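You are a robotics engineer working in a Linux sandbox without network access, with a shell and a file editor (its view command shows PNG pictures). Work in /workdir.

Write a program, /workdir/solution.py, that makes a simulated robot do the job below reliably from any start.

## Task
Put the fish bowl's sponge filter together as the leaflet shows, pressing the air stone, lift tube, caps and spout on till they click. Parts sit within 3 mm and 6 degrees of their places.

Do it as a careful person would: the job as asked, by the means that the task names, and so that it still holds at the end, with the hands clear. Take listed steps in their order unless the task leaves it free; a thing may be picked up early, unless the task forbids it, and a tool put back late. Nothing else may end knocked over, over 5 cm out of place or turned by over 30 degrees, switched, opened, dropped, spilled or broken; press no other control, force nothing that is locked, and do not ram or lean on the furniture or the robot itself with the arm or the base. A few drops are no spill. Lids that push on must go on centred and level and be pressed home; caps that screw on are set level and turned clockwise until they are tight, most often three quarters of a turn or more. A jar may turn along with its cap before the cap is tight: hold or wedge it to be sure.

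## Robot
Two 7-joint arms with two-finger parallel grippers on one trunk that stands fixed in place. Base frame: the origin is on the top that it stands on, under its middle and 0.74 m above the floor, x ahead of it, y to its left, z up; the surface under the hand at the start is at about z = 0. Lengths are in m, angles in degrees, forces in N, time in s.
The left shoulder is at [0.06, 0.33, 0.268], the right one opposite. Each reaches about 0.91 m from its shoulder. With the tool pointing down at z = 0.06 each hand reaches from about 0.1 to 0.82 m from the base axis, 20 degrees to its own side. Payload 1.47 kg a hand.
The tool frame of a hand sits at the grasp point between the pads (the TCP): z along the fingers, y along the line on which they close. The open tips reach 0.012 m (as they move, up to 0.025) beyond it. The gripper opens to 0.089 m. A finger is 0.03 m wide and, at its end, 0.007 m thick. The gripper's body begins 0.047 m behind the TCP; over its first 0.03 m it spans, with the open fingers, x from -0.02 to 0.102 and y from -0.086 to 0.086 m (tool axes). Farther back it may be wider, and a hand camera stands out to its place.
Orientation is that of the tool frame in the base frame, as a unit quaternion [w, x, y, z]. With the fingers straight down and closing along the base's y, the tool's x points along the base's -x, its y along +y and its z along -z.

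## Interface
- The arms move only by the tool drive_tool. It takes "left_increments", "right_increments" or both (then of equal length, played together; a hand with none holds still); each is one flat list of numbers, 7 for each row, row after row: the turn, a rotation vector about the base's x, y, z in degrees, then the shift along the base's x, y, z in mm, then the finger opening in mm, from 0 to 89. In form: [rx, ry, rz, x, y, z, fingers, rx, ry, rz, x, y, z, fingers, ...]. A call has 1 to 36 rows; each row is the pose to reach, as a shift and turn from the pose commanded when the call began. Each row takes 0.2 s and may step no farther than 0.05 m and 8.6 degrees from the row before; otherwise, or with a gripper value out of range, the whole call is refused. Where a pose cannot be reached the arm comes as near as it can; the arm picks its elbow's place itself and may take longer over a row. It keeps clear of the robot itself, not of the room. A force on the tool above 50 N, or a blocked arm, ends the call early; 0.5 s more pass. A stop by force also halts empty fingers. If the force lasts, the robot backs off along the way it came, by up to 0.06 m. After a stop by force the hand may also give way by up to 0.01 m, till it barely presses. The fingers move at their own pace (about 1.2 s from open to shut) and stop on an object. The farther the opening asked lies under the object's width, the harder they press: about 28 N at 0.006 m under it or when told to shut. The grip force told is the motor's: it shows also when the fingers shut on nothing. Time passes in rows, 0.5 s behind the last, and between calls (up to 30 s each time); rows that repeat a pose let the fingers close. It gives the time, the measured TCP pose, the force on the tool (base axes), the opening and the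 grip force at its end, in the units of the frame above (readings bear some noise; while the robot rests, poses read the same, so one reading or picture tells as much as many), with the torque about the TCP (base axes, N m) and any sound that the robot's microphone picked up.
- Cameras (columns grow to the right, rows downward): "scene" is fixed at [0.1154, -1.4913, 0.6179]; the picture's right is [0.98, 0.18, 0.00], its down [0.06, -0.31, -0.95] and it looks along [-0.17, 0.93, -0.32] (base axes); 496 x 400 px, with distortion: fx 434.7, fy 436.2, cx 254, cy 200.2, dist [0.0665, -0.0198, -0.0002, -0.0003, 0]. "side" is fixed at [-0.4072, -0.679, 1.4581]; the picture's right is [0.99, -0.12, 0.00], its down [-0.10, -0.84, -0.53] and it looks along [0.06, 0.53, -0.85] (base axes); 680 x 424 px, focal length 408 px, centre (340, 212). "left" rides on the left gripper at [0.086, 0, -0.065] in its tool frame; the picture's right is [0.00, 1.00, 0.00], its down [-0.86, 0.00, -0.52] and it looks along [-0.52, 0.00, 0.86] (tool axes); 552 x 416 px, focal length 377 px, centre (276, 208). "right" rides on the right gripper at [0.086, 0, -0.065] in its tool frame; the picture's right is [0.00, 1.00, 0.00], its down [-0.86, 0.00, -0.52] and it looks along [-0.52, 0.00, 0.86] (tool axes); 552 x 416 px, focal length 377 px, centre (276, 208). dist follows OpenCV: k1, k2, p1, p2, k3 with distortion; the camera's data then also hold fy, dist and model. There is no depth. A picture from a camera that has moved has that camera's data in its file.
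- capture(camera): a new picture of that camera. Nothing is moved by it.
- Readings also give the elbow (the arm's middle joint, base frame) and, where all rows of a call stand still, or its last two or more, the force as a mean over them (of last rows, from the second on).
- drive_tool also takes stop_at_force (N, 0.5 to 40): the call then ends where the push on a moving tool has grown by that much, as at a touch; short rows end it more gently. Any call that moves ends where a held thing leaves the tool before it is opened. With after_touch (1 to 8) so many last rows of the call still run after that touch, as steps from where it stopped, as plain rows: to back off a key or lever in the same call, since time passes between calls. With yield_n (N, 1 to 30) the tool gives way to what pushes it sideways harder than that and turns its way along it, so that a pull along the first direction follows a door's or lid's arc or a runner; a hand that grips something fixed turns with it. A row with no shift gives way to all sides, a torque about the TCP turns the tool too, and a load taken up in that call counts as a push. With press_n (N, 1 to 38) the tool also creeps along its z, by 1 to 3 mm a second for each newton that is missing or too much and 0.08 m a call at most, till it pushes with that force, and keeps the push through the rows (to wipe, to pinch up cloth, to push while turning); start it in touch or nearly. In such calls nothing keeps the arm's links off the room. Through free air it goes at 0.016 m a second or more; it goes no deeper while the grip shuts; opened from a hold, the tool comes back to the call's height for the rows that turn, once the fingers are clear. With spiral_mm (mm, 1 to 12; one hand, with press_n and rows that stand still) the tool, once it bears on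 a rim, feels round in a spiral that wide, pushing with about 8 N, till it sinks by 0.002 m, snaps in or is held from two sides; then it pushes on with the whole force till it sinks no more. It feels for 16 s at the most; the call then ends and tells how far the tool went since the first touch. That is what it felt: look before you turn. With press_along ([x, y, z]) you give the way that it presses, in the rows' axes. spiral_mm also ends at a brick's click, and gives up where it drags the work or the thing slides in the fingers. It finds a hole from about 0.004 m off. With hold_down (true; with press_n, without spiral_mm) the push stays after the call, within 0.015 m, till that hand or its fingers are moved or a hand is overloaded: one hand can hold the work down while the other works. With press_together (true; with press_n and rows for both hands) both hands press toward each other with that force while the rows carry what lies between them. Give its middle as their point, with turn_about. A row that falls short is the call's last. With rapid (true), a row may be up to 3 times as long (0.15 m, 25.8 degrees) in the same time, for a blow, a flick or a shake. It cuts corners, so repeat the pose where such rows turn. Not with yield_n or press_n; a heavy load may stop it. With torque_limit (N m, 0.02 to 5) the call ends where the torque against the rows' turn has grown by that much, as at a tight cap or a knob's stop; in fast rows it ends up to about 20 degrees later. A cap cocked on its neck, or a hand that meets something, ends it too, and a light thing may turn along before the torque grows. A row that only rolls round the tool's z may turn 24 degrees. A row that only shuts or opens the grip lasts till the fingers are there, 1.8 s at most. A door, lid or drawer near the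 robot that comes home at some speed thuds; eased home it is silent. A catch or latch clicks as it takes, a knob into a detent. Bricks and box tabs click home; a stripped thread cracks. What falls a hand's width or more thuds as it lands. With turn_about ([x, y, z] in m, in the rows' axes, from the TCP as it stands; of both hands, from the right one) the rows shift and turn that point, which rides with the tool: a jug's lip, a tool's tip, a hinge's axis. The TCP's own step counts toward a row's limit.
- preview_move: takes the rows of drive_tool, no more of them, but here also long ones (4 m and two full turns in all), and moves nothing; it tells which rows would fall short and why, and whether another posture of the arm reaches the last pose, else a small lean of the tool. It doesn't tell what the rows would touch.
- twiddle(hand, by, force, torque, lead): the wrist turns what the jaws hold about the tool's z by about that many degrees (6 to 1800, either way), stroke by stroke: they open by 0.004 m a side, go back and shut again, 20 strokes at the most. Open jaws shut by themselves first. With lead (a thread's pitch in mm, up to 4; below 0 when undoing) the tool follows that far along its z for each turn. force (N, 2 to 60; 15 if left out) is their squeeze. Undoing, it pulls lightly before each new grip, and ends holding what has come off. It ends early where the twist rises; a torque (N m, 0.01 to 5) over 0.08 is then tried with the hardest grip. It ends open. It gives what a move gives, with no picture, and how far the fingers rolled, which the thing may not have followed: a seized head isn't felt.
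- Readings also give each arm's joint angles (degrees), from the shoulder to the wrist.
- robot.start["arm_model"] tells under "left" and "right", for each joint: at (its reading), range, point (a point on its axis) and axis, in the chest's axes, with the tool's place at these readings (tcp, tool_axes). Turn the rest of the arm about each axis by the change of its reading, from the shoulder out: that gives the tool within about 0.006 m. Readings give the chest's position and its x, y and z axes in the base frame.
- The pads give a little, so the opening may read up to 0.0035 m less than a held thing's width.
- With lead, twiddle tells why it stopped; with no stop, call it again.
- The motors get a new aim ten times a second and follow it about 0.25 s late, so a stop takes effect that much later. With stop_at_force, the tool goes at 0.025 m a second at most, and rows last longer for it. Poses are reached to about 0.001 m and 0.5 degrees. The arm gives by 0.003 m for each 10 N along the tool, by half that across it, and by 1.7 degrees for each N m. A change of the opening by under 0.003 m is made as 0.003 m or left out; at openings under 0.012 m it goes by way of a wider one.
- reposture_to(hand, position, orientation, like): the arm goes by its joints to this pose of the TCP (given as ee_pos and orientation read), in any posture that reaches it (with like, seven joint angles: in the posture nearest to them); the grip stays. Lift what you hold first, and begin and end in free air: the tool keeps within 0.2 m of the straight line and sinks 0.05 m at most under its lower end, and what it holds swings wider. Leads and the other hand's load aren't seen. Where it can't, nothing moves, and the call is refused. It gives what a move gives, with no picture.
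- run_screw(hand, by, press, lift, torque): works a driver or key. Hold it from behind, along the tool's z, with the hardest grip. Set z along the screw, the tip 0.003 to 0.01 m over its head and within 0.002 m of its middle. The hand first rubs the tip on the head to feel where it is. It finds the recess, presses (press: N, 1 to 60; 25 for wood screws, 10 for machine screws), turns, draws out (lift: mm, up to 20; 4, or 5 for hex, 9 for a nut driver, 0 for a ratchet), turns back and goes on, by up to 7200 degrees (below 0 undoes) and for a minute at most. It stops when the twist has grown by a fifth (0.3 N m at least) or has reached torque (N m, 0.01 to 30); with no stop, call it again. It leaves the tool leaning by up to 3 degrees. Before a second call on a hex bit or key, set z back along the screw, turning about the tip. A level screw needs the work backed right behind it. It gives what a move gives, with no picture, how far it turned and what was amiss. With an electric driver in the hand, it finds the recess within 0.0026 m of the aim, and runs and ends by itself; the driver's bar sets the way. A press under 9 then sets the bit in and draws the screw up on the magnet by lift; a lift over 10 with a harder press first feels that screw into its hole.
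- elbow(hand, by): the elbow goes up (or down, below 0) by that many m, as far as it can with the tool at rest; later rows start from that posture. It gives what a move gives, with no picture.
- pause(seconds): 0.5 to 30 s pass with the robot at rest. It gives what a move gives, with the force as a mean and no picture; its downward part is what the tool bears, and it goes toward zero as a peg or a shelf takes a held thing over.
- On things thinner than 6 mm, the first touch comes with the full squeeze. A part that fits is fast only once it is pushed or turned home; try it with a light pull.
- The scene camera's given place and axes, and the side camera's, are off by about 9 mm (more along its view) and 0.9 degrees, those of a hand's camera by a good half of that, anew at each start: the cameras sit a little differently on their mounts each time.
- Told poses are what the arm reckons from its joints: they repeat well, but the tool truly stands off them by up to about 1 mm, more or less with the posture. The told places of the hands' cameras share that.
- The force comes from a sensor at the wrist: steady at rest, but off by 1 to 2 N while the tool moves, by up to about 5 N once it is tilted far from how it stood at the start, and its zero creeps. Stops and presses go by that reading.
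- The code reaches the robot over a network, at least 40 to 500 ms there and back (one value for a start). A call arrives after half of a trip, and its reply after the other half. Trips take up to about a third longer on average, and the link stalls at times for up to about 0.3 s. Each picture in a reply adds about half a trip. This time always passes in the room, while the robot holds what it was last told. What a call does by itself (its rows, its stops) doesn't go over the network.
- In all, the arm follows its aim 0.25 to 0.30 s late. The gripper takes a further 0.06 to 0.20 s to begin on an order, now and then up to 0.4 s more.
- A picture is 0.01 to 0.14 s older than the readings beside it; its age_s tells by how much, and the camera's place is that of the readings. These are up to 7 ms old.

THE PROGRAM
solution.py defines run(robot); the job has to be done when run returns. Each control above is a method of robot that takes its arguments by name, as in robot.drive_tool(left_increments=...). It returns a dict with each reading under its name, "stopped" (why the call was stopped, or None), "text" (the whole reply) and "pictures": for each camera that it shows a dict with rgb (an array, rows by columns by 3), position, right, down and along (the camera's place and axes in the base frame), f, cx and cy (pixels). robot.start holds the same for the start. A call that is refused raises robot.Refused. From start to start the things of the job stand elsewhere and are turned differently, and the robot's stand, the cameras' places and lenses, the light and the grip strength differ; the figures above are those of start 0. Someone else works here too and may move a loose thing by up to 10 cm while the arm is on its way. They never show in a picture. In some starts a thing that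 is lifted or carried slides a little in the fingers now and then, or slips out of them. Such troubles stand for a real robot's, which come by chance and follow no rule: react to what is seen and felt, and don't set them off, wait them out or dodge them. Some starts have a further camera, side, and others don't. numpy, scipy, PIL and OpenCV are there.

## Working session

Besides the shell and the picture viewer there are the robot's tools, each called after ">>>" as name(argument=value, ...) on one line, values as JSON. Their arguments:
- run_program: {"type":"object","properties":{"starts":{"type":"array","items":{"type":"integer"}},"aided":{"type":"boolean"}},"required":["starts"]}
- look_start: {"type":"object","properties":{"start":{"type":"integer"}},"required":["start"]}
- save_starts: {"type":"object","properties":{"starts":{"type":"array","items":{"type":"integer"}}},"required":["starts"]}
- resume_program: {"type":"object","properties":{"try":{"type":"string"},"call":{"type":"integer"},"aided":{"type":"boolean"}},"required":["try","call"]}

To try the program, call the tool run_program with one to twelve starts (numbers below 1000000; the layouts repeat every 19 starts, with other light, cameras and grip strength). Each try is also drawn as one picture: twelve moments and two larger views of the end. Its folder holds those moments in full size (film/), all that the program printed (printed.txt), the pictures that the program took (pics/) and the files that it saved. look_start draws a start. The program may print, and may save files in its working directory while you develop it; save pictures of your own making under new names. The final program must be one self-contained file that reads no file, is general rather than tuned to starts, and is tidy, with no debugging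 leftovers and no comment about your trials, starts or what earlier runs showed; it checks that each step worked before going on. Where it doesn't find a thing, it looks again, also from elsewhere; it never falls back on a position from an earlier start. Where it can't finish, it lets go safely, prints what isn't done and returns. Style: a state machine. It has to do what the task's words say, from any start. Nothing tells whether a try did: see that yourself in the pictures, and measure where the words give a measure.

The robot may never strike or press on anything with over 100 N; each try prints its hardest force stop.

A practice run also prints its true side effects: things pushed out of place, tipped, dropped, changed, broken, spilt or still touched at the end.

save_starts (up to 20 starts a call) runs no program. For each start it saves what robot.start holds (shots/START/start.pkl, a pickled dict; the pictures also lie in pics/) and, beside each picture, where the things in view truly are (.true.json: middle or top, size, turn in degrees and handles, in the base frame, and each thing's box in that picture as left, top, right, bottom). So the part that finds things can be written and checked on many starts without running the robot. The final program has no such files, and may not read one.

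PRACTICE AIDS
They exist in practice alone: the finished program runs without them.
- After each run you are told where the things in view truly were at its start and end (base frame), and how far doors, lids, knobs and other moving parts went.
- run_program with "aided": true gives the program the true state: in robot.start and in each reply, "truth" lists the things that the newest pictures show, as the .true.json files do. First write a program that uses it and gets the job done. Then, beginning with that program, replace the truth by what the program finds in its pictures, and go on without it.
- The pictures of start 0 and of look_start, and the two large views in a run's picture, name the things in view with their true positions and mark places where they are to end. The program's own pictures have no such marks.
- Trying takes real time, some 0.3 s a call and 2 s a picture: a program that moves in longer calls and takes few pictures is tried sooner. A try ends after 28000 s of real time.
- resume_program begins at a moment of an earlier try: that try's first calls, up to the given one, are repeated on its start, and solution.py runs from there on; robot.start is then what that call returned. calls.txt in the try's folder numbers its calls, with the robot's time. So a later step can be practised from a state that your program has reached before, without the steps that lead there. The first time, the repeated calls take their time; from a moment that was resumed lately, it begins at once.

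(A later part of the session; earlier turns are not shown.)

View /workdir/pics/m_side.png

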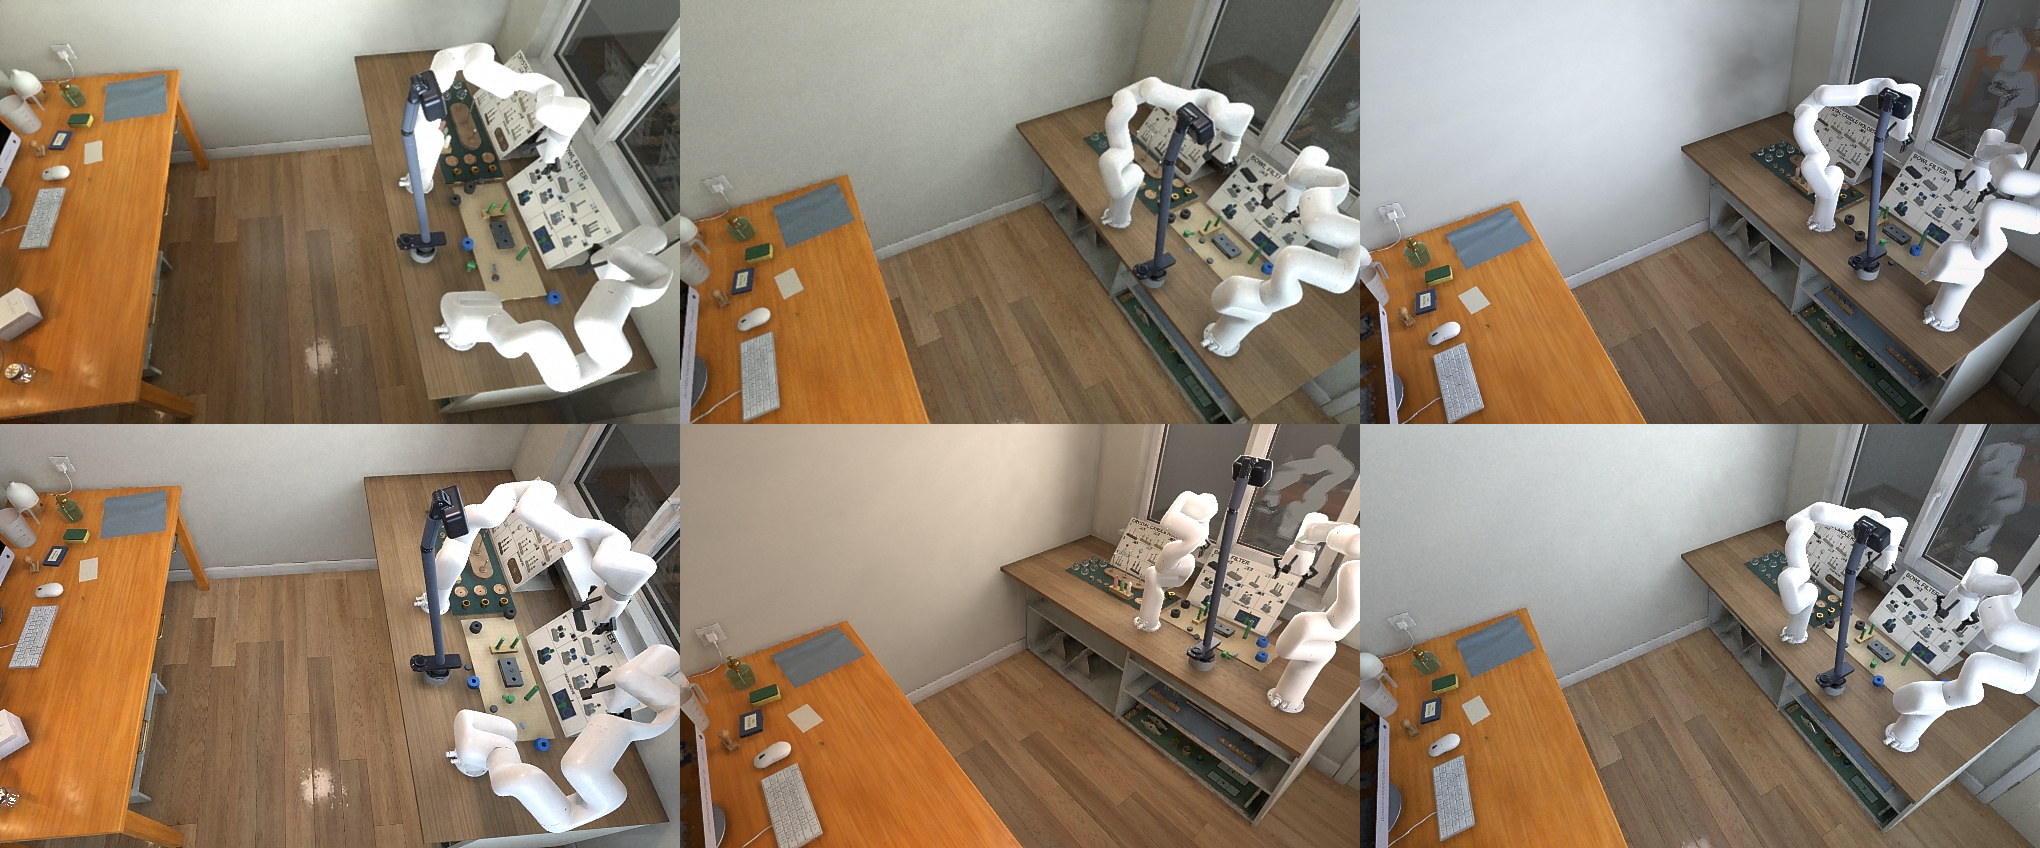

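View /workdir/pics/m_hand.png

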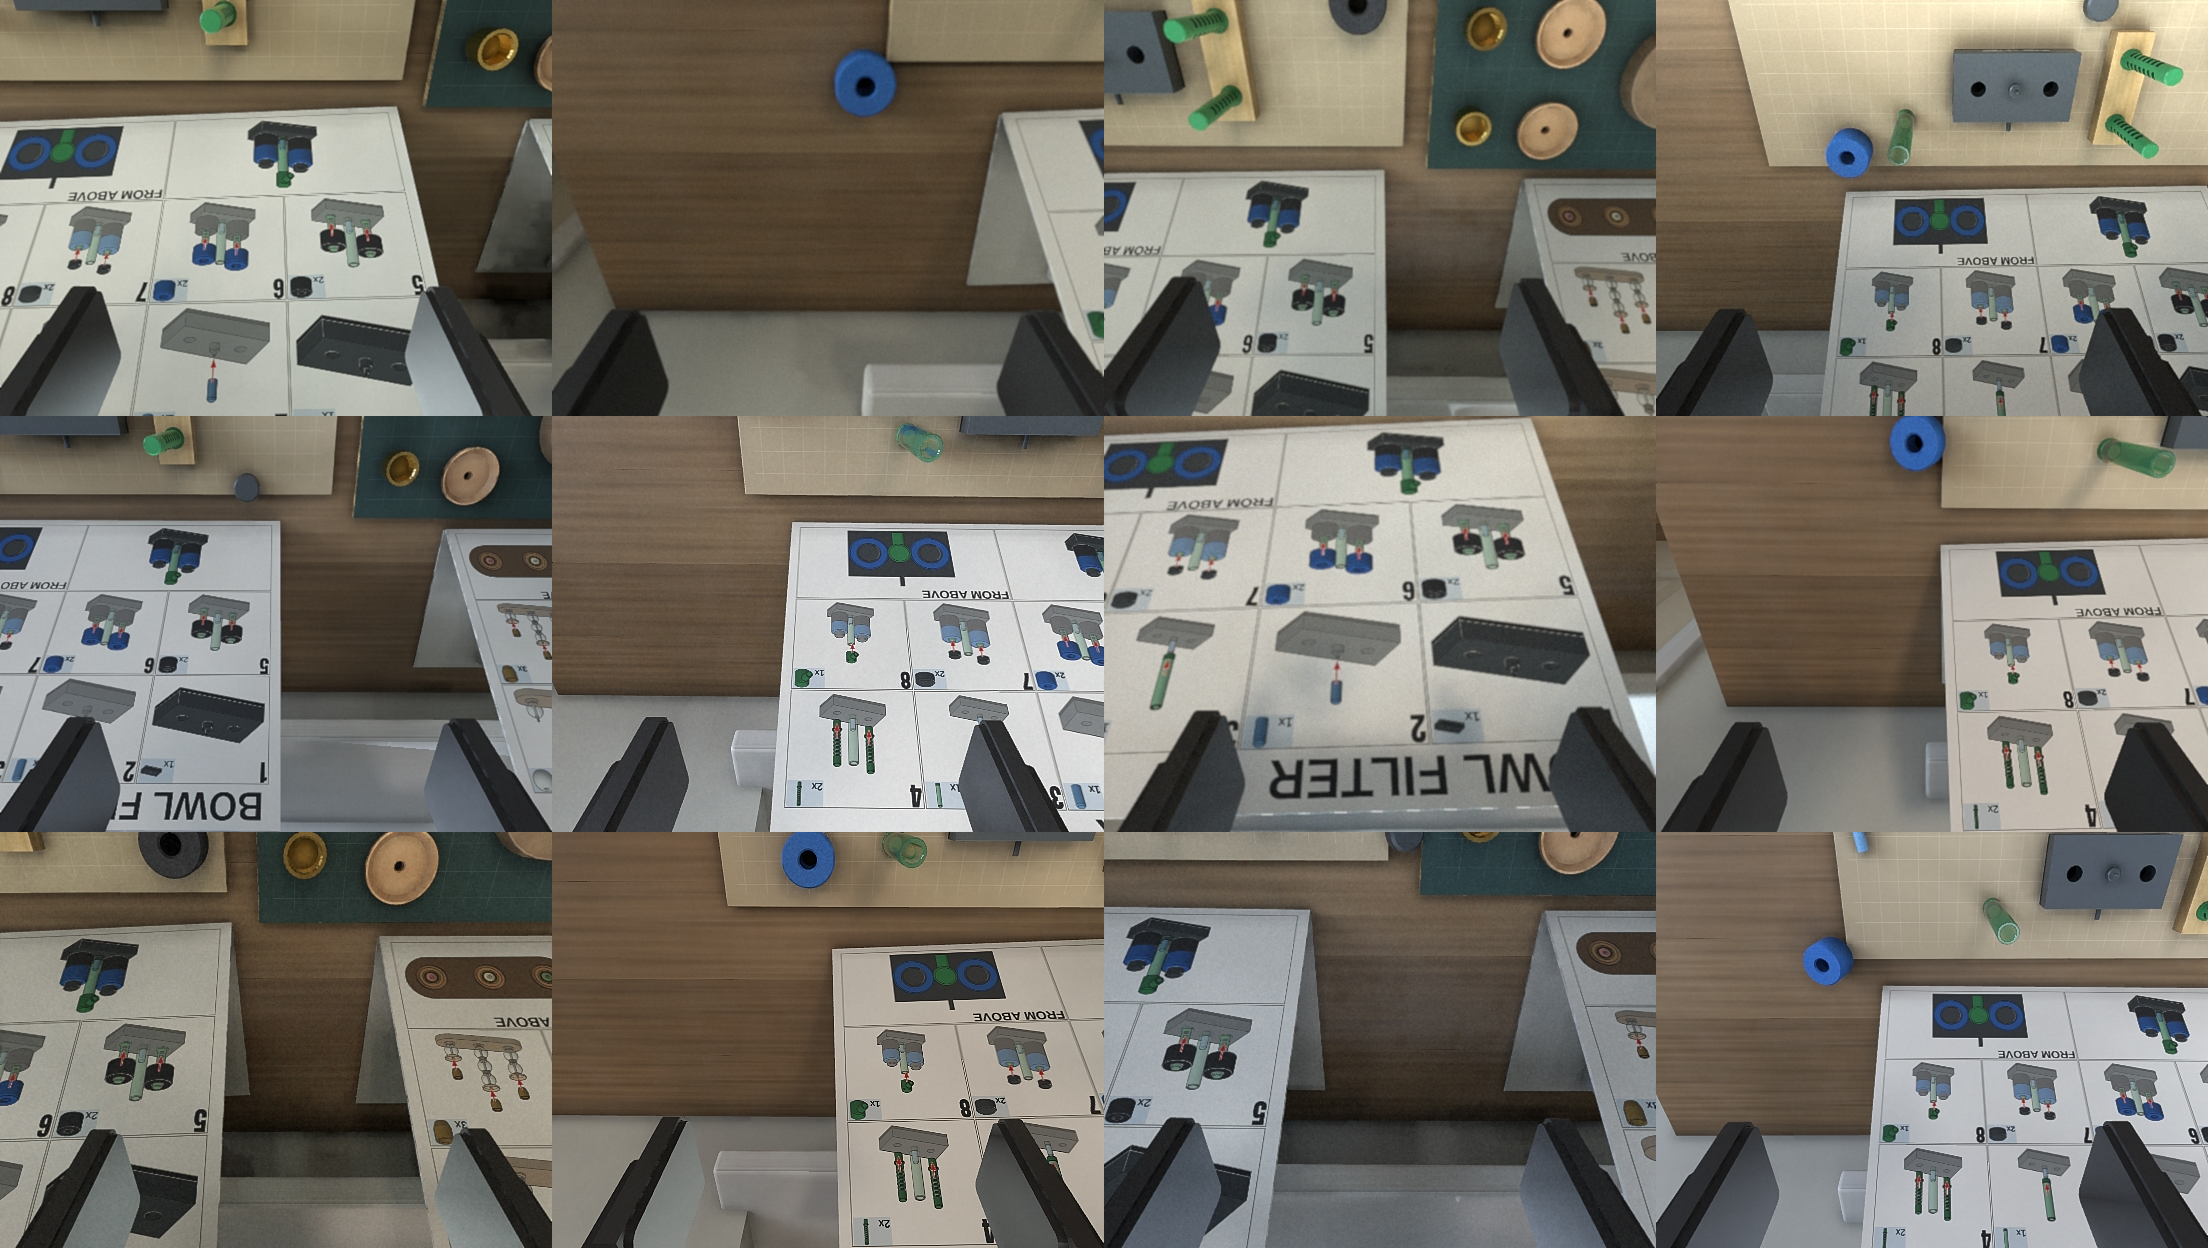

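>>> look_start(start=1)

```text
time: 0.0
left_ee_pos: [0.4139, 0.2066, 0.2959]
left_orientation: [0.0, 0.0, 1.0, 0.0]
left_force: [0.0, 0.0, 0.0]
left_torque: [0.0, 0.0, 0.0]
left_gripper_width: 0.0888
left_grasp_force: 0.0
left_joint angles: [71.1, -29.0, -42.0, 125.2, -19.4, 77.8, -142.9]
left_elbow: [0.0581, 0.4429, 0.5431]
right_ee_pos: [0.3774, -0.1041, 0.3367]
right_orientation: [0.0, 0.0, 1.0, 0.001]
right_force: [0.0, 0.0, 0.0]
right_torque: [0.0, 0.0, 0.0]
right_gripper_width: 0.0888
right_grasp_force: 0.1
right_joint angles: [48.7, -17.7, -11.2, 116.8, -3.4, 80.6, -141.4]
right_elbow: [0.0409, -0.3669, 0.5631]
chest position: [0.0, 0.0, 0.268]
chest axes: [[1.0, 0.0, 0.0], [0.0, 1.0, 0.0], [0.0, 0.0, 1.0]]
pictures: runs/002_start1/pics/000_scene.png, runs/002_start1/pics/000_right.png, runs/002_start1/pics/000_left.png, runs/002_start1/pics/000_side.png
```

View /workdir/runs/002_start1/pics/000_right.png

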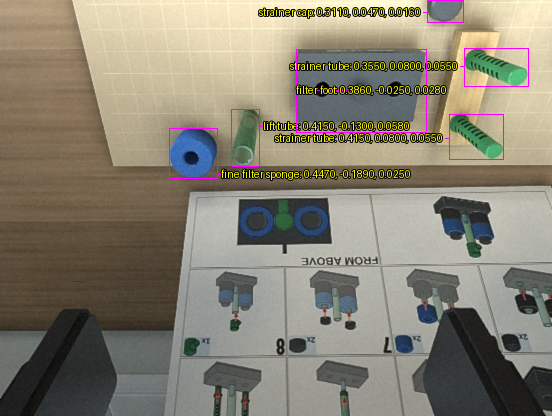

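```bash
cd /workdir; python3 -c "
from PIL import Image
import glob
ims=[Image.open(f'shots/{s}/pics/000_scene.png') for s in range(0,12)]
W=max(i.size[0] for i in ims);H=max(i.size[1] for i in ims)
print([i.size for i in ims])
M=Image.new('RGB',(W*4,H*3))
for k,i in enumerate(ims): M.paste(i,((k%4)*W,(k//4)*H))
M.save('pics/m_scene.png')
"
python3 - <<'E'
import pickle
for s in range(19):
    d=pickle.load(open(f'/workdir/shots/{s}/start.pkl','rb'))
    print(s,d['left_ee_pos'],d['right_ee_pos'],d['chest position'],[ (c,p['rgb'].shape,p['f'],p.get('dist')) for c,p in d['pictures'].items() if c in('left','right')], d['pictures']['scene']['position'])
E
```

```text
[(496, 400), (496, 400), (496, 400), (496, 400), (496, 400), (496, 400), (496, 400), (496, 400), (496, 400), (496, 400), (496, 400), (496, 400)]
0 [0.4316, 0.1677, 0.2952] [0.4484, -0.278, 0.264] [0.0003, -0.0002, 0.268] [('right', (416, 552, 3), 377.2, None), ('left', (416, 552, 3), 377.2, None)] [ 0.1154 -1.4913  0.6179]
1 [0.4139, 0.2066, 0.2959] [0.3774, -0.1041, 0.3367] [0.0, 0.0, 0.268] [('right', (416, 552, 3), 377.2, None), ('left', (416, 552, 3), 377.2, None)] [ 0.24   -1.0274  0.7114]
2 [0.3708, 0.2765, 0.3621] [0.3781, -0.1024, 0.3298] [-0.0, -0.0, 0.2682] [('right', (416, 552, 3), 377.2, None), ('left', (416, 552, 3), 377.2, None)] [ 0.4195 -1.1295  0.9156]
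3 [0.4622, 0.0085, 0.314] [0.3591, -0.2919, 0.341] [-0.0, 0.0001, 0.2679] [('right', (416, 552, 3), 377.2, None), ('left', (416, 552, 3), 377.2, None)] [ 0.0538 -1.5447  0.7239]
4 [0.3995, 0.3777, 0.2727] [0.3833, -0.081, 0.3159] [0.0, 0.0, 0.2678] [('right', (416, 552, 3), 377.2, None), ('left', (416, 552, 3), 377.2, None)] [ 0.2268 -0.9263  0.5584]
5 [0.4692, 0.2759, 0.2658] [0.3642, -0.1432, 0.3515] [-0.0001, -0.0, 0.2681] [('right', (416, 552, 3), 377.2, None), ('left', (416, 552, 3), 377.2, None)] [ 0.4939 -0.8759  0.5541]
6 [0.3556, 0.1641, 0.3479] [0.4415, -0.1381, 0.2731] [-0.0, 0.0001, 0.268] [('right', (416, 552, 3), 377.2, None), ('left', (416, 552, 3), 377.2, None)] [ 0.4189 -0.9817  0.5027]
7 [0.4287, 0.4465, 0.3395] [0.3897, -0.038, 0.3101] [-0.0001, 0.0, 0.268] [('right', (416, 552, 3), 377.2, None), ('left', (416, 552, 3), 377.2, None)] [ 0.3993 -0.8686  0.4614]
8 [0.3392, 0.1963, 0.3454] [0.4294, -0.1721, 0.2589] [0.0001, -0.0, 0.268] [('right', (416, 552, 3), 377.2, None), ('left', (416, 552, 3), 377.2, None)] [-0.0183 -1.158   0.6282]
9 [0.4068, 0.2838, 0.2709] [0.4411, -0.1398, 0.2536] [0.0, 0.0, 0.2681] [('right', (416, 552, 3), 377.2, None), ('left', (416, 552, 3), 377.2, None)] [ 0.4409 -0.8549  0.6375]
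10 [0.3522, 0.1715, 0.3532] [0.4262, -0.18, 0.2645] [-0.0, 0.0001, 0.2679] [('right', (416, 552, 3), 377.2, None), ('left', (416, 552, 3), 377.2, None)] [ 0.3968 -0.9622  0.4348]
11 [0.3977, 0.2376, 0.3252] [0.439, -0.1459, 0.289] [0.0001, -0.0001, 0.268] [('right', (416, 552, 3), 377.2, None), ('left', (416, 552, 3), 377.2, None)] [-0.09   -0.0055  0.7779]
12 [0.3602, 0.1544, 0.329] [0.4362, -0.1561, 0.2942] [0.0, -0.0001, 0.268] [('right', (416, 552, 3), 377.2, None), ('left', (416, 552, 3), 377.2, None)] [ 0.3989 -1.3794  0.8376]
13 [0.3417, 0.3122, 0.3493] [0.4617, -0.0362, 0.3567] [0.0, -0.0001, 0.2681] [('right', (416, 552, 3), 377.2, None), ('left', (416, 552, 3), 377.2, None)] [ 0.2097 -1.3278  0.7637]
14 [0.4527, 0.0984, 0.2565] [0.3535, -0.1686, 0.3438] [-0.0001, -0.0, 0.268] [('right', (416, 552, 3), 377.2, None), ('left', (416, 552, 3), 377.2, None)] [-0.3476 -1.5672  0.8634]
15 [0.3854, 0.07, 0.3322] [0.4115, -0.3598, 0.2884] [-0.0001, -0.0, 0.2679] [('right', (416, 552, 3), 377.2, None), ('left', (416, 552, 3), 377.2, None)] [ 0.4832 -0.9197  0.5156]
16 [0.3349, 0.319, 0.3622] [0.4623, -0.0218, 0.3347] [-0.0, -0.0001, 0.2681] [('right', (416, 552, 3), 377.2, None), ('left', (416, 552, 3), 377.2, None)] [ 0.5137 -0.7981  0.4135]
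17 [0.3438, 0.3104, 0.3539] [0.458, -0.0639, 0.2565] [-0.0, -0.0, 0.268] [('right', (416, 552, 3), 377.2, None), ('left', (416, 552, 3), 377.2, None)] [ 0.2058 -0.9662  0.5117]
18 [0.4174, 0.2005, 0.3133] [0.4116, -0.2121, 0.3243] [0.0002, 0.0001, 0.2681] [('right', (416, 552, 3), 377.2, None), ('left', (416, 552, 3), 377.2, None)] [ 0.3155 -1.3721  0.6968]
```

```bash
mkdir -p /workdir/dev; cd /workdir; cat > dev/base0.py <<'E'
import numpy as np, cv2, time, pickle, os
from scipy.spatial.transform import Rotation as Rot
from PIL import Image

def q2R(q): return Rot.from_quat([q[1],q[2],q[3],q[0]]).as_matrix()
def R2q(R):
    x,y,z,w=Rot.from_matrix(R).as_quat(); return [float(w),float(x),float(y),float(z)]
def rot(axis,deg):
    a=np.array(axis,float); return Rot.from_rotvec(a/np.linalg.norm(a)*np.radians(deg)).as_matrix()
DOWN=np.diag([-1.,1,-1])
def down(yaw=0,pitch=0): return rot([0,0,1],yaw)@rot([0,1,0],pitch)@DOWN
CAM=np.array([0.086,0,-0.065]); ALONG=np.array([-0.5177,0,0.8556])
class Arm:
    def __init__(s,robot,name):
        s.r=robot; s.n=name; st=robot.start
        s.p=np.array(st[name+'_ee_pos']); s.R=q2R(st[name+'_orientation']); s.g=min(89,st[name+'_gripper_width']*1000); s.last=st
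    def rows(s,p,R,g,step,astep):
        rv=Rot.from_matrix(R@s.R.T).as_rotvec(degrees=True); d=p-s.p
        n=int(max(1,np.ceil(np.linalg.norm(d)/step),np.ceil(np.linalg.norm(rv)/astep)))
        return [list(rv*k/n)+list(d*1000*k/n)+[g] for k in range(1,n+1)]
    def move(s,p=None,R=None,g=None,step=0.03,astep=8,hold=0,**kw):
        p=s.p if p is None else np.array(p,float); R=s.R if R is None else R; g=s.g if g is None else g
        rows=s.rows(p,R,g,step,astep); rows+=[rows[-1]]*hold
        assert len(rows)<=36,len(rows)
        o=s.r.drive_tool(**{s.n+'_increments':[float(v) for r in rows for v in r]},**kw)
        s.last=o; s.g=g
        if o['stopped'] or kw:
            s.p=np.array(o[s.n+'_ee_pos']); s.R=q2R(o[s.n+'_orientation'])
        else: s.p=p; s.R=R
        m=np.array(o[s.n+'_ee_pos'])
        print(s.n,'t',o['time'],'goal',np.round(p,4),'at',m,'ang',round(np.degrees(Rot.from_matrix(q2R(o[s.n+'_orientation'])@R.T).magnitude()),2),'F',o[s.n+'_force'],'w',o[s.n+'_gripper_width'],'gf',o[s.n+'_grasp_force'],'q',o[s.n+'_joint angles'],'stop',o['stopped'],list(o.get('pictures',{})))
        return o
    def look(s,target,dist,R):
        cam=np.array(target)-R@ALONG*dist
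        s.move(cam-R@CAM,R)
        return s.r.capture(camera=s.n)
E
cat dev/base0.py - > solution.py <<'E'
def run(robot):
    print(os.getcwd(), os.listdir('.'), os.cpu_count(), [a for a in dir(robot) if a[0]!='_'])
    L=Arm(robot,'left'); Rr=Arm(robot,'right')
    print(robot.start['truth'])
    bx,by=0.36,-0.025
    L.move([0.30,0.33,0.33])
    o=Rr.move([0.40,-0.02,0.30],down(0,-25)); print(o['text']); print(o.keys())
    o=robot.capture(camera='right'); print(o['text']); print(o['truth'])
    for y in (-0.13,0.08):
        Rr.move([0.44,y,0.24],down(0,-35)); robot.capture(camera='right')
    Rr.move([0.44,-0.13,0.16],down(0,-30)); robot.capture(camera='right')
    Rr.move([0.33,-0.1,0.25],down(0,0))
    Rr.look([0.33,-0.14,0.01],0.38,down(0,20))
    Rr.look([0.33,0.1,0.01],0.38,down(0,20))
    Rr.look([0.378,-0.025,0.03],0.25,down(0,0))
    Rr.look([0.378,-0.025,0.03],0.17,down(0,0))
    Rr.look([0.378,-0.025,0.03],0.20,down(0,-25))
    Rr.move(Rr.p+[0,0,0.08])
    Rr.look([0.278,0.1,0.02],0.2,down(0,0))
    Rr.look([0.267,-0.049,0.02],0.18,down(0,0))
    Rr.move([0.3,-0.1,0.25],down(0,0))
    Rr.look([0.415,-0.13,0.06],0.22,down(0,-20))
    Rr.look([0.385,0.08,0.06],0.25,down(0,-20))
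E
```

```text
(no output)
```

>>> run_program(starts=[1], aided=true)

```text
start 1: the program ran to its end; ended at 39 s after 30 calls; force stops 0; side effects: none; picture: runs/003_start1/film.png
truly, at the start (base frame, m): strainer tube middle [0.415, 0.08, 0.055], turned -90.0 degrees; coarse filter sponge middle [0.342, 0.195, 0.025], turned 54.0 degrees; fine filter sponge middle [0.447, -0.189, 0.025], turned -9.0 degrees; strainer tube middle [0.355, 0.08, 0.055], turned -90.0 degrees; coarse filter sponge middle [0.264, 0.207, 0.025], turned -128.0 degrees; fine filter sponge middle [0.239, -0.265, 0.021], turned 76.0 degrees; lift tube middle [0.415, -0.13, 0.058], turned -90.0 degrees; filter spout middle [0.278, 0.1, 0.023], turned 58.0 degrees; strainer cap middle [0.267, -0.049, 0.016], turned -71.0 degrees; strainer cap middle [0.311, 0.047, 0.016], turned 78.0 degrees; candle cup middle [0.44, 0.295, 0.026], turned -90.0 degrees; candle cup middle [0.36, 0.295, 0.026], turned -90.0 degrees; candle cup middle [0.28, 0.295, 0.026], turned -90.0 degrees; filter foot middle [0.386, -0.025, 0.028], turned -90.0 degrees; drip dish middle [0.45, 0.37, 0.016], turned -90.0 degrees; drip dish middle [0.365, 0.37, 0.016], turned -90.0 degrees
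truly, at the end (base frame, m): strainer tube middle [0.415, 0.08, 0.055], turned -90.0 degrees; coarse filter sponge middle [0.342, 0.195, 0.025], turned 54.0 degrees; fine filter sponge middle [0.447, -0.189, 0.025], turned -9.0 degrees; strainer tube middle [0.355, 0.08, 0.055], turned -90.0 degrees; coarse filter sponge middle [0.264, 0.207, 0.025], turned -128.0 degrees; fine filter sponge middle [0.239, -0.265, 0.021], turned 76.0 degrees; lift tube middle [0.415, -0.13, 0.058], turned -90.0 degrees; filter spout middle [0.278, 0.1, 0.023], turned 58.0 degrees; strainer cap middle [0.267, -0.049, 0.016], turned -71.0 degrees; strainer cap middle [0.311, 0.047, 0.016], turned 78.0 degrees; filter foot middle [0.386, -0.025, 0.028], turned -90.0 degrees; beige work board middle [0.36, -0.025, 0.014], turned -90.0 degrees; candle cup middle [0.28, 0.295, 0.026], turned -90.0 degrees; candle cup middle [0.36, 0.295, 0.026], turned -90.0 degrees; candle cup middle [0.44, 0.295, 0.026], turned -90.0 degrees; drip dish middle [0.28, 0.37, 0.016], turned -90.0 degrees
150.0, -41.2, 31.3, -116.3] stop None []
right t 8.7 goal [0.44 0.08 0.24] at [0.4401 0.0799 0.24  ] ang 0.13 F [0.2, -0.2, 0.6] w 0.0888 gf 0.1 q [44.4, 4.8, 11.4, 117.7, -43.8, 45.1, -96.1] stop None []
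right t 11.7 goal [ 0.44 -0.13  0.16] at [ 0.4396 -0.1302  0.1599] ang 0.25 F [0.4, -0.3, 0.9] w 0.0888 gf 0.1 q [31.8, -13.8, -2.7, 152.2, -45.7, 20.8, -110.9] stop None []
right t 14.1 goal [ 0.33 -0.1   0.25] at [ 0.329  -0.0994  0.2503] ang 0.26 F [-0.1, -0.1, 0.0] w 0.0888 gf 0.0 q [52.0, -23.6, -10.0, 135.9, -4.4, 67.5, -135.7] stop None []
right t 15.5 goal [ 0.3149 -0.14    0.2923] at [ 0.3146 -0.1396  0.2929] ang 0.47 F [-0.4, -0.1, -0.6] w 0.0888 gf 0.0 q [51.1, -18.3, -18.8, 122.7, 5.3, 91.0, -146.8] stop None []
right t 18.6 goal [0.3149 0.1    0.2923] at [0.3144 0.1001 0.2921] ang 0.04 F [-0.3, -0.1, -0.3] w 0.0888 gf 0.0 q [58.2, 14.2, -7.6, 88.3, 17.2, 90.6, -131.2] stop None []
right t 21.1 goal [ 0.3346 -0.025   0.1789] at [ 0.3343 -0.0253  0.1786] ang 0.26 F [-0.2, -0.2, -0.1] w 0.0888 gf 0.0 q [56.4, -8.1, -8.2, 134.3, -1.4, 53.5, -131.0] stop None []
right t 22.9 goal [ 0.376  -0.025   0.1105] at [ 0.3767 -0.0251  0.1108] ang 0.11 F [0.0, 0.1, -0.2] w 0.0888 gf 0.1 q [53.9, 4.3, -10.0, 133.0, 1.2, 42.7, -137.0] stop None []
right t 25.3 goal [ 0.3173 -0.025   0.1188] at [ 0.3171 -0.0252  0.1189] ang 0.21 F [0.2, -0.3, 0.7] w 0.0888 gf 0.0 q [61.4, -9.3, -5.5, 151.1, -44.9, 31.2, -86.7] stop None []
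right t 27.1 goal [ 0.3173 -0.025   0.1988] at [ 0.3172 -0.0254  0.1996] ang 0.13 F [0.3, -0.1, 0.7] w 0.0888 gf 0.0 q [64.0, -20.1, -5.3, 146.8, -33.8, 44.7, -98.5] stop None []
right t 29.4 goal [0.2605 0.1    0.1261] at [0.2601 0.0999 0.1264] ang 0.43 F [-0.2, -0.3, -0.1] w 0.0888 gf 0.0 q [69.2, 8.6, -4.2, 124.4, 0.6, 47.3, -115.1] stop None []
right t 31.8 goal [ 0.2598 -0.049   0.109 ] at [ 0.2594 -0.0488  0.1092] ang 0.34 F [0.0, -0.1, 0.0] w 0.0888 gf 0.0 q [62.4, -12.8, -7.8, 152.0, -3.0, 40.7, -122.8] stop None []
right t 34.3 goal [ 0.3  -0.1   0.25] at [ 0.3001 -0.1008  0.2505] ang 0.34 F [-0.1, -0.2, 0.1] w 0.0888 gf 0.1 q [59.6, -28.8, -13.6, 139.5, -7.2, 68.8, -129.5] stop None []
right t 35.9 goal [ 0.3466 -0.13    0.1663] at [ 0.3464 -0.1296  0.1669] ang 0.45 F [-0.1, -0.1, 0.7] w 0.0888 gf 0.1 q [49.2, -29.3, -9.6, 159.3, -28.8, 37.8, -118.6] stop None []
right t 38.8 goal [0.2933 0.08   0.1851] at [0.2933 0.0798 0.1852] ang 0.23 F [0.0, -0.2, 0.5] w 0.0888 gf 0.0 q [58.6, -1.6, 8.6, 129.3, -25.4, 47.1, -96.1] stop None []
```

```bash
cd /workdir; ls runs/003_start1 runs/003_start1/pics; head -c 5000 runs/003_start1/printed.txt | cut -c1-700; cat runs/003_start1/calls.txt | head
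cat > dev/mont.py <<'E'
import sys
from PIL import Image, ImageDraw
# mont.py out cols scale files...
out=sys.argv[1]; cols=int(sys.argv[2]); sc=float(sys.argv[3]); fs=sys.argv[4:]
ims=[Image.open(f).convert('RGB') for f in fs]
ims=[i.resize((int(i.size[0]*sc),int(i.size[1]*sc)),Image.LANCZOS) for i in ims]
W=max(i.size[0] for i in ims);H=max(i.size[1] for i in ims)
M=Image.new('RGB',(W*cols,H*((len(ims)+cols-1)//cols)))
for k,i in enumerate(ims):
    ImageDraw.Draw(i).text((3,3),'/'.join(fs[k].split('/')[-3:]).replace('/pics',''),fill=(255,255,0))
    M.paste(i,((k%cols)*W,(k//cols)*H))
M.save(out)
E
```

```text
runs/003_start1:
calls.txt
film
film.png
pics
printed.txt
solution.py

runs/003_start1/pics:
000_left.json
000_left.png
000_right.json
000_right.png
000_scene.json
000_scene.png
000_side.json
000_side.png
003_right.json
003_right.png
006_right.json
006_right.png
008_right.json
008_right.png
011_right.json
011_right.png
014_right.json
014_right.png
017_right.json
017_right.png
019_right.json
019_right.png
021_right.json
021_right.png
024_right.json
024_right.png
027_right.json
027_right.png
030_right.json
030_right.png
033_right.json
033_right.png
036_right.json
036_right.png
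/workdir/runs/003_start1 ['.link', 'solution.py', 'printed.txt', 'pics'] 2 ['Refused', 'start']
[{'name': 'strainer tube', 'centre': [0.415, 0.08, 0.055], 'size': [0.019, 0.019, 0.091], 'yaw': -90.0, 'tilt': 0, 'foot_top_z': [0.009, 0.1]}, {'name': 'coarse filter sponge', 'centre': [0.342, 0.195, 0.025], 'size': [0.045, 0.045, 0.031], 'yaw': 54.0, 'tilt': 0, 'foot_top_z': [0.009, 0.04]}, {'name': 'fine filter sponge', 'centre': [0.447, -0.189, 0.025], 'size': [0.045, 0.045, 0.031], 'yaw': -9.0, 'tilt': 0, 'foot_top_z': [0.009, 0.04]}, {'name': 'strainer tube', 'centre': [0.355, 0.08, 0.055], 'size': [0.019, 0.019, 0.091], 'yaw': -90.0, 'tilt': 0, 'foot_top_z': [0.009, 0.1]}, {'name': 'coarse filter sponge', 'centre': [0.264, 0.207, 0.025], 'size': [0.045, 0.045, 0.031], 'yaw': -128.0, 
left t 1.9 goal [0.3  0.33 0.33] at [0.2993 0.3307 0.3308] ang 0.36 F [-0.2, 0.0, 0.4] w 0.0888 gf 0.0 q [54.7, -60.0, -29.4, 136.5, -25.5, 98.7, -145.3] stop None []
right t 3.6 goal [ 0.4  -0.02  0.3 ] at [ 0.4001 -0.0203  0.3004] ang 0.45 F [0.0, -0.1, 0.5] w 0.0888 gf 0.1 q [48.4, -15.7, 1.5, 127.4, -23.0, 54.3, -118.5] stop None []
time: 3.6
left_ee_pos: [0.2997, 0.3303, 0.3307]
left_orientation: [0.0, 0.0, 1.0, 0.0]
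left_force: [-0.2, -0.2, -0.1]
left_torque: [0.03, -0.03, -0.01]
left_gripper_width: 0.0888
left_grasp_force: 0.1
left_joint angles: [54.8, -59.6, -29.5, 136.3, -25.5, 98.8, -145.4]
left_elbow: [-0.0509, 0.532, 0.4562]
right_ee_pos: [0.4001, -0.0203, 0.3004]
right_orientation: [0.215, 0.002, 0.977, -0.003]
right_force: [0.0, -0.1, 0.5]
right_torque: [0.01, 0.03, 0.01]
right_gripper_width: 0.0888
right_grasp_force: 0.1
right_joint angles: [48.4, -15.7, 1.5, 127.4, -23.0, 54.3, -118.5]
right_elbow: [0.04, -0.351, 0.5638]
right joints allow a turn about the tool's z of: [350.0, -60.0]
chest position: [0.0, 0.0, 0.268]
chest axes: [[1.0, 0.0, 0.0], [0.0, 1.0, 0.0], [0.0, 0.0, 1.0]]
dict_keys(['stopped', 'text', 'time', 'left_ee_pos', 'left_orientation', 'left_force', 'left_torque', 'left_gripper_width', 'left_grasp_force', 'left_joint angles', 'left_elbow', 'right_ee_pos', 'right_orientation', 'right_force', 'right_torque', 'right_gripper_width', 'right_grasp_force', 'right_joint angles', 'right_elbow', "right joints allow a turn about the tool's z of", 'chest position', 'chest axes', 'truth', 'pictures'])
taken
[{'name': 'strainer tube', 'centre': [0.415, 0.08, 0.055], 'size': [0.019, 0.019, 0.091], 'yaw': -90.0, 'tilt': 0, 'foot_top_z': [0.009, 0.1]}, {'name': 'coarse filter sponge', 'centre': [0.342, 0.195, 0.025], 'size': [0.045, 0.045, 0.031], 'yaw': 54.0, 'tilt': 0, 'foot_top_z': [0.009, 0.04]}, {'name': 'fine filter sponge', 'centre': [0.447, -0.189, 0.025], 'size': [0.045, 0.045, 0.031], 'yaw': -9.0, 'tilt': 0, 'foot_top_z': [0.009, 0.04]}, {'name': 'strainer tube', 'centre': [0.355, 0.08, 0.055], 'size': [0.019, 0.019, 0.091], 'yaw': -90.0, 'tilt': 0, 'foot_top_z': [0.009, 0.1]}, {'name': 'coarse filter sponge', 'centre': [0.264, 0.207, 0.025], 'size': [0.045, 0.045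, 0.031], 'yaw': -128.0, 
1 1.9 s drive_tool
2 3.6 s drive_tool
3 3.9 s capture
4 5.8 s drive_tool
5 6.1 s capture
6 8.7 s drive_tool
7 9.1 s capture
8 11.7 s drive_tool
9 12.0 s capture
10 14.1 s drive_tool
```

```bash
cd /workdir; P=runs/003_start1/pics; python3 - <<'E'
from PIL import Image
P='/workdir/runs/003_start1/pics/'
ims=[Image.open(P+f'{k}_right.png').rotate(180).resize((828,624),Image.LANCZOS) for k in ('003','006','008','011')]
M=Image.new('RGB',(1656,1248))
for k,i in enumerate(ims): M.paste(i,((k%2)*828,(k//2)*624))
M.save('/workdir/pics/a.png')
E
python3 dev/mont.py pics/b.png 3 1.2 $P/0{14,17,19,21,24,27,30,33,36}_right.png
```

```text
(no output)
```

View /workdir/pics/a.png

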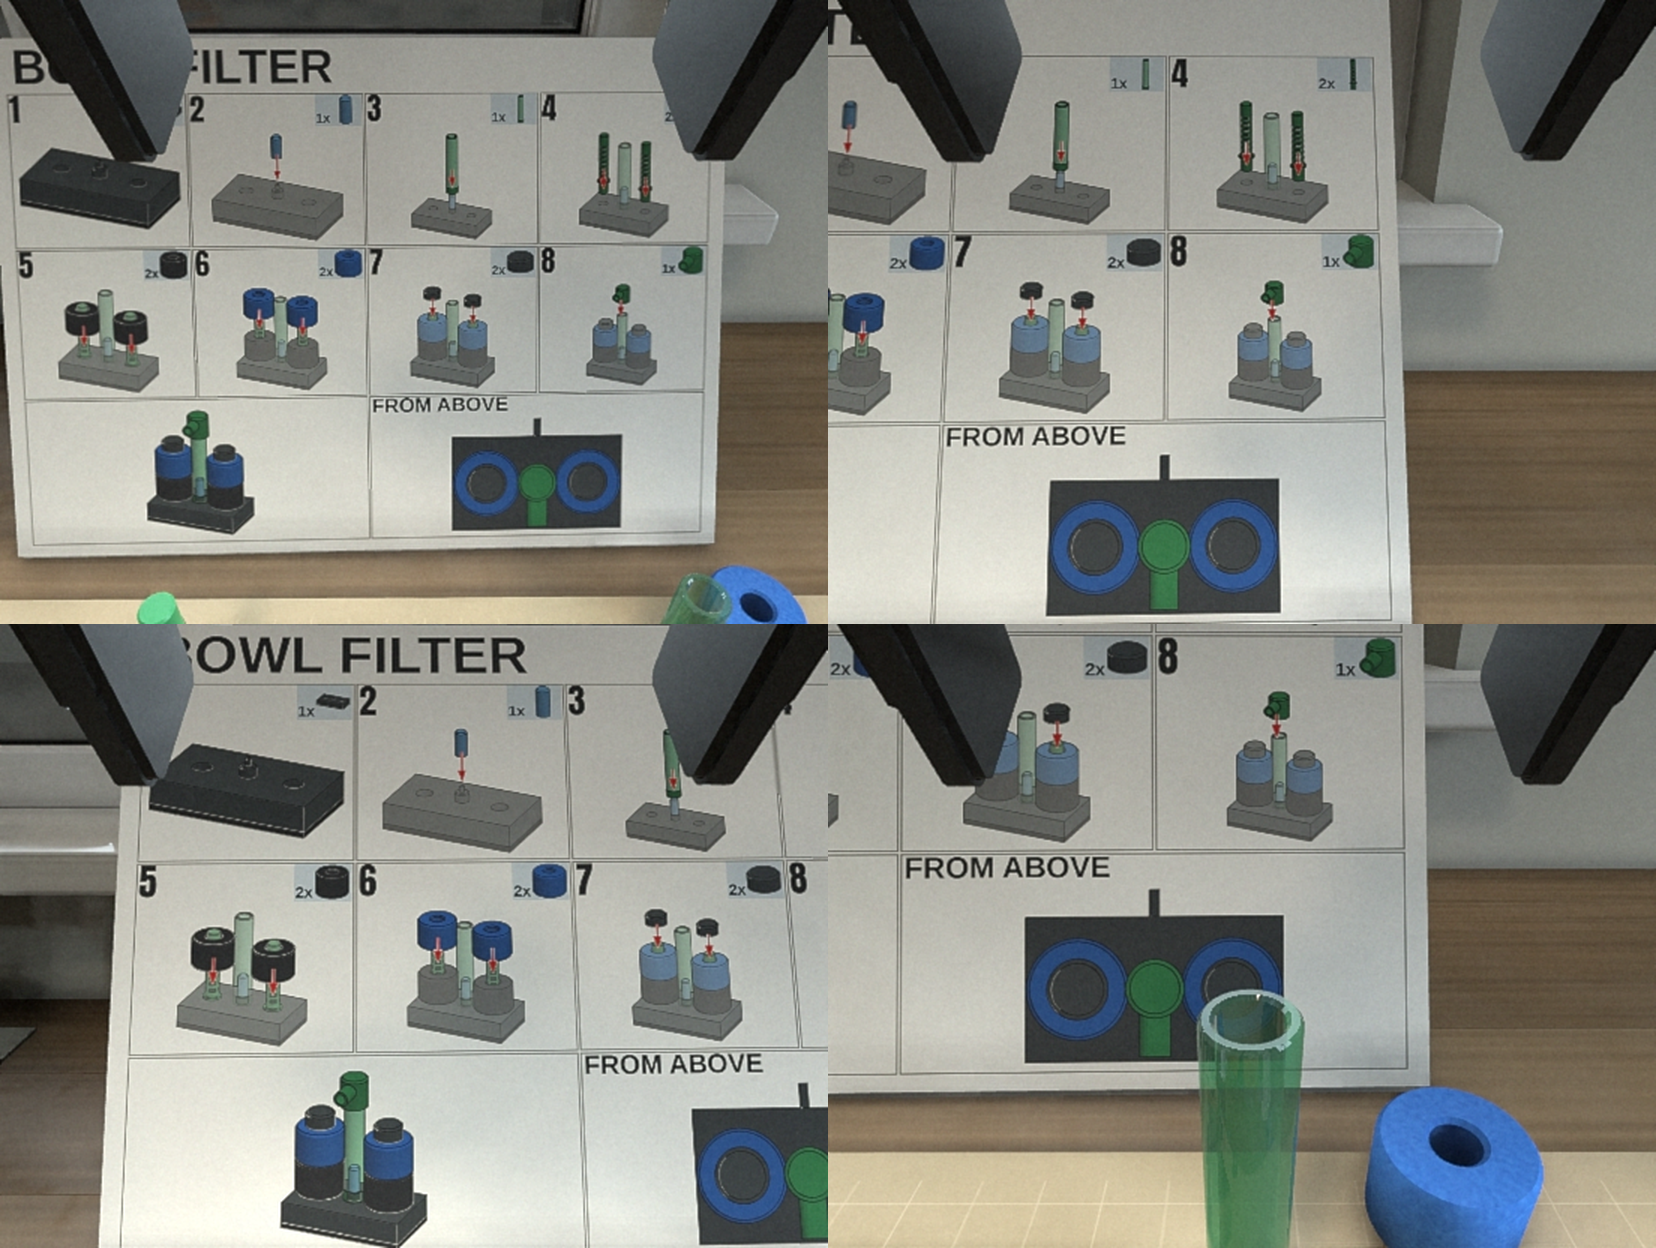

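View /workdir/pics/b.png

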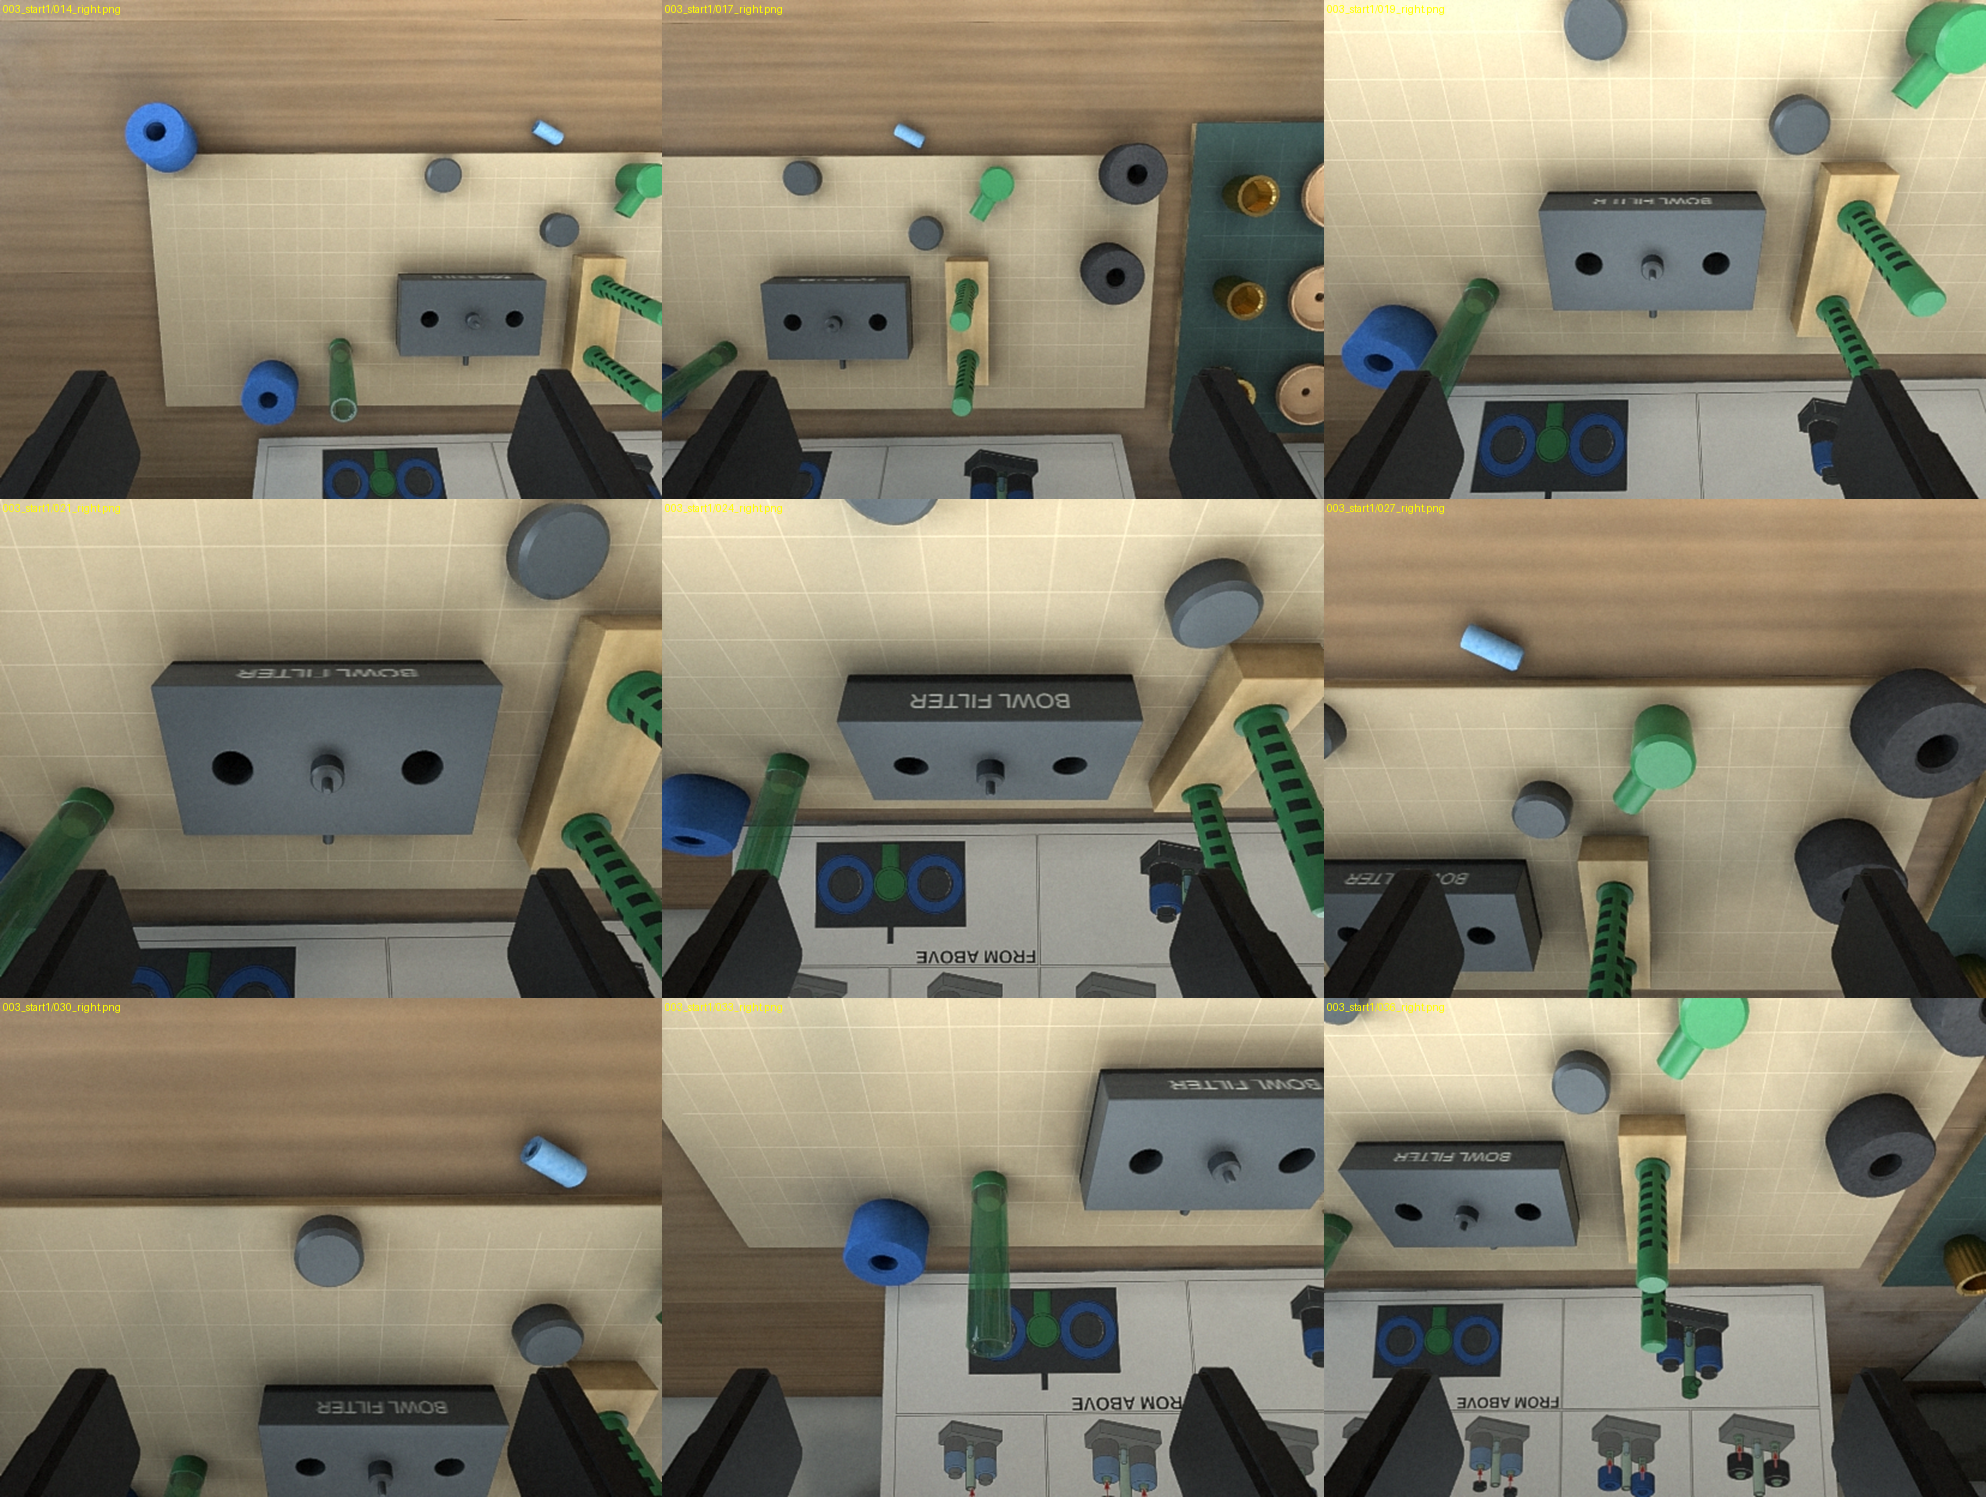

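```bash
cd /workdir; ls runs/003_start1/film; python3 -c "
from PIL import Image
import glob
for f in sorted(glob.glob('runs/003_start1/film/*'))[:20]: print(f, Image.open(f).size)
print(Image.open('runs/003_start1/film.png').size)"
```

```text
00_0s.png
01_6s.png
02_6s.png
03_12s.png
04_19s.png
05_19s.png
06_25s.png
07_25s.png
08_32s.png
09_39s.png
10_39s.png
11_39s.png
runs/003_start1/film/00_0s.png (640, 400)
runs/003_start1/film/01_6s.png (640, 400)
runs/003_start1/film/02_6s.png (640, 400)
runs/003_start1/film/03_12s.png (640, 400)
runs/003_start1/film/04_19s.png (640, 400)
runs/003_start1/film/05_19s.png (640, 400)
runs/003_start1/film/06_25s.png (640, 400)
runs/003_start1/film/07_25s.png (640, 400)
runs/003_start1/film/08_32s.png (640, 400)
runs/003_start1/film/09_39s.png (640, 400)
runs/003_start1/film/10_39s.png (640, 400)
runs/003_start1/film/11_39s.png (640, 400)
(1280, 1000)
```

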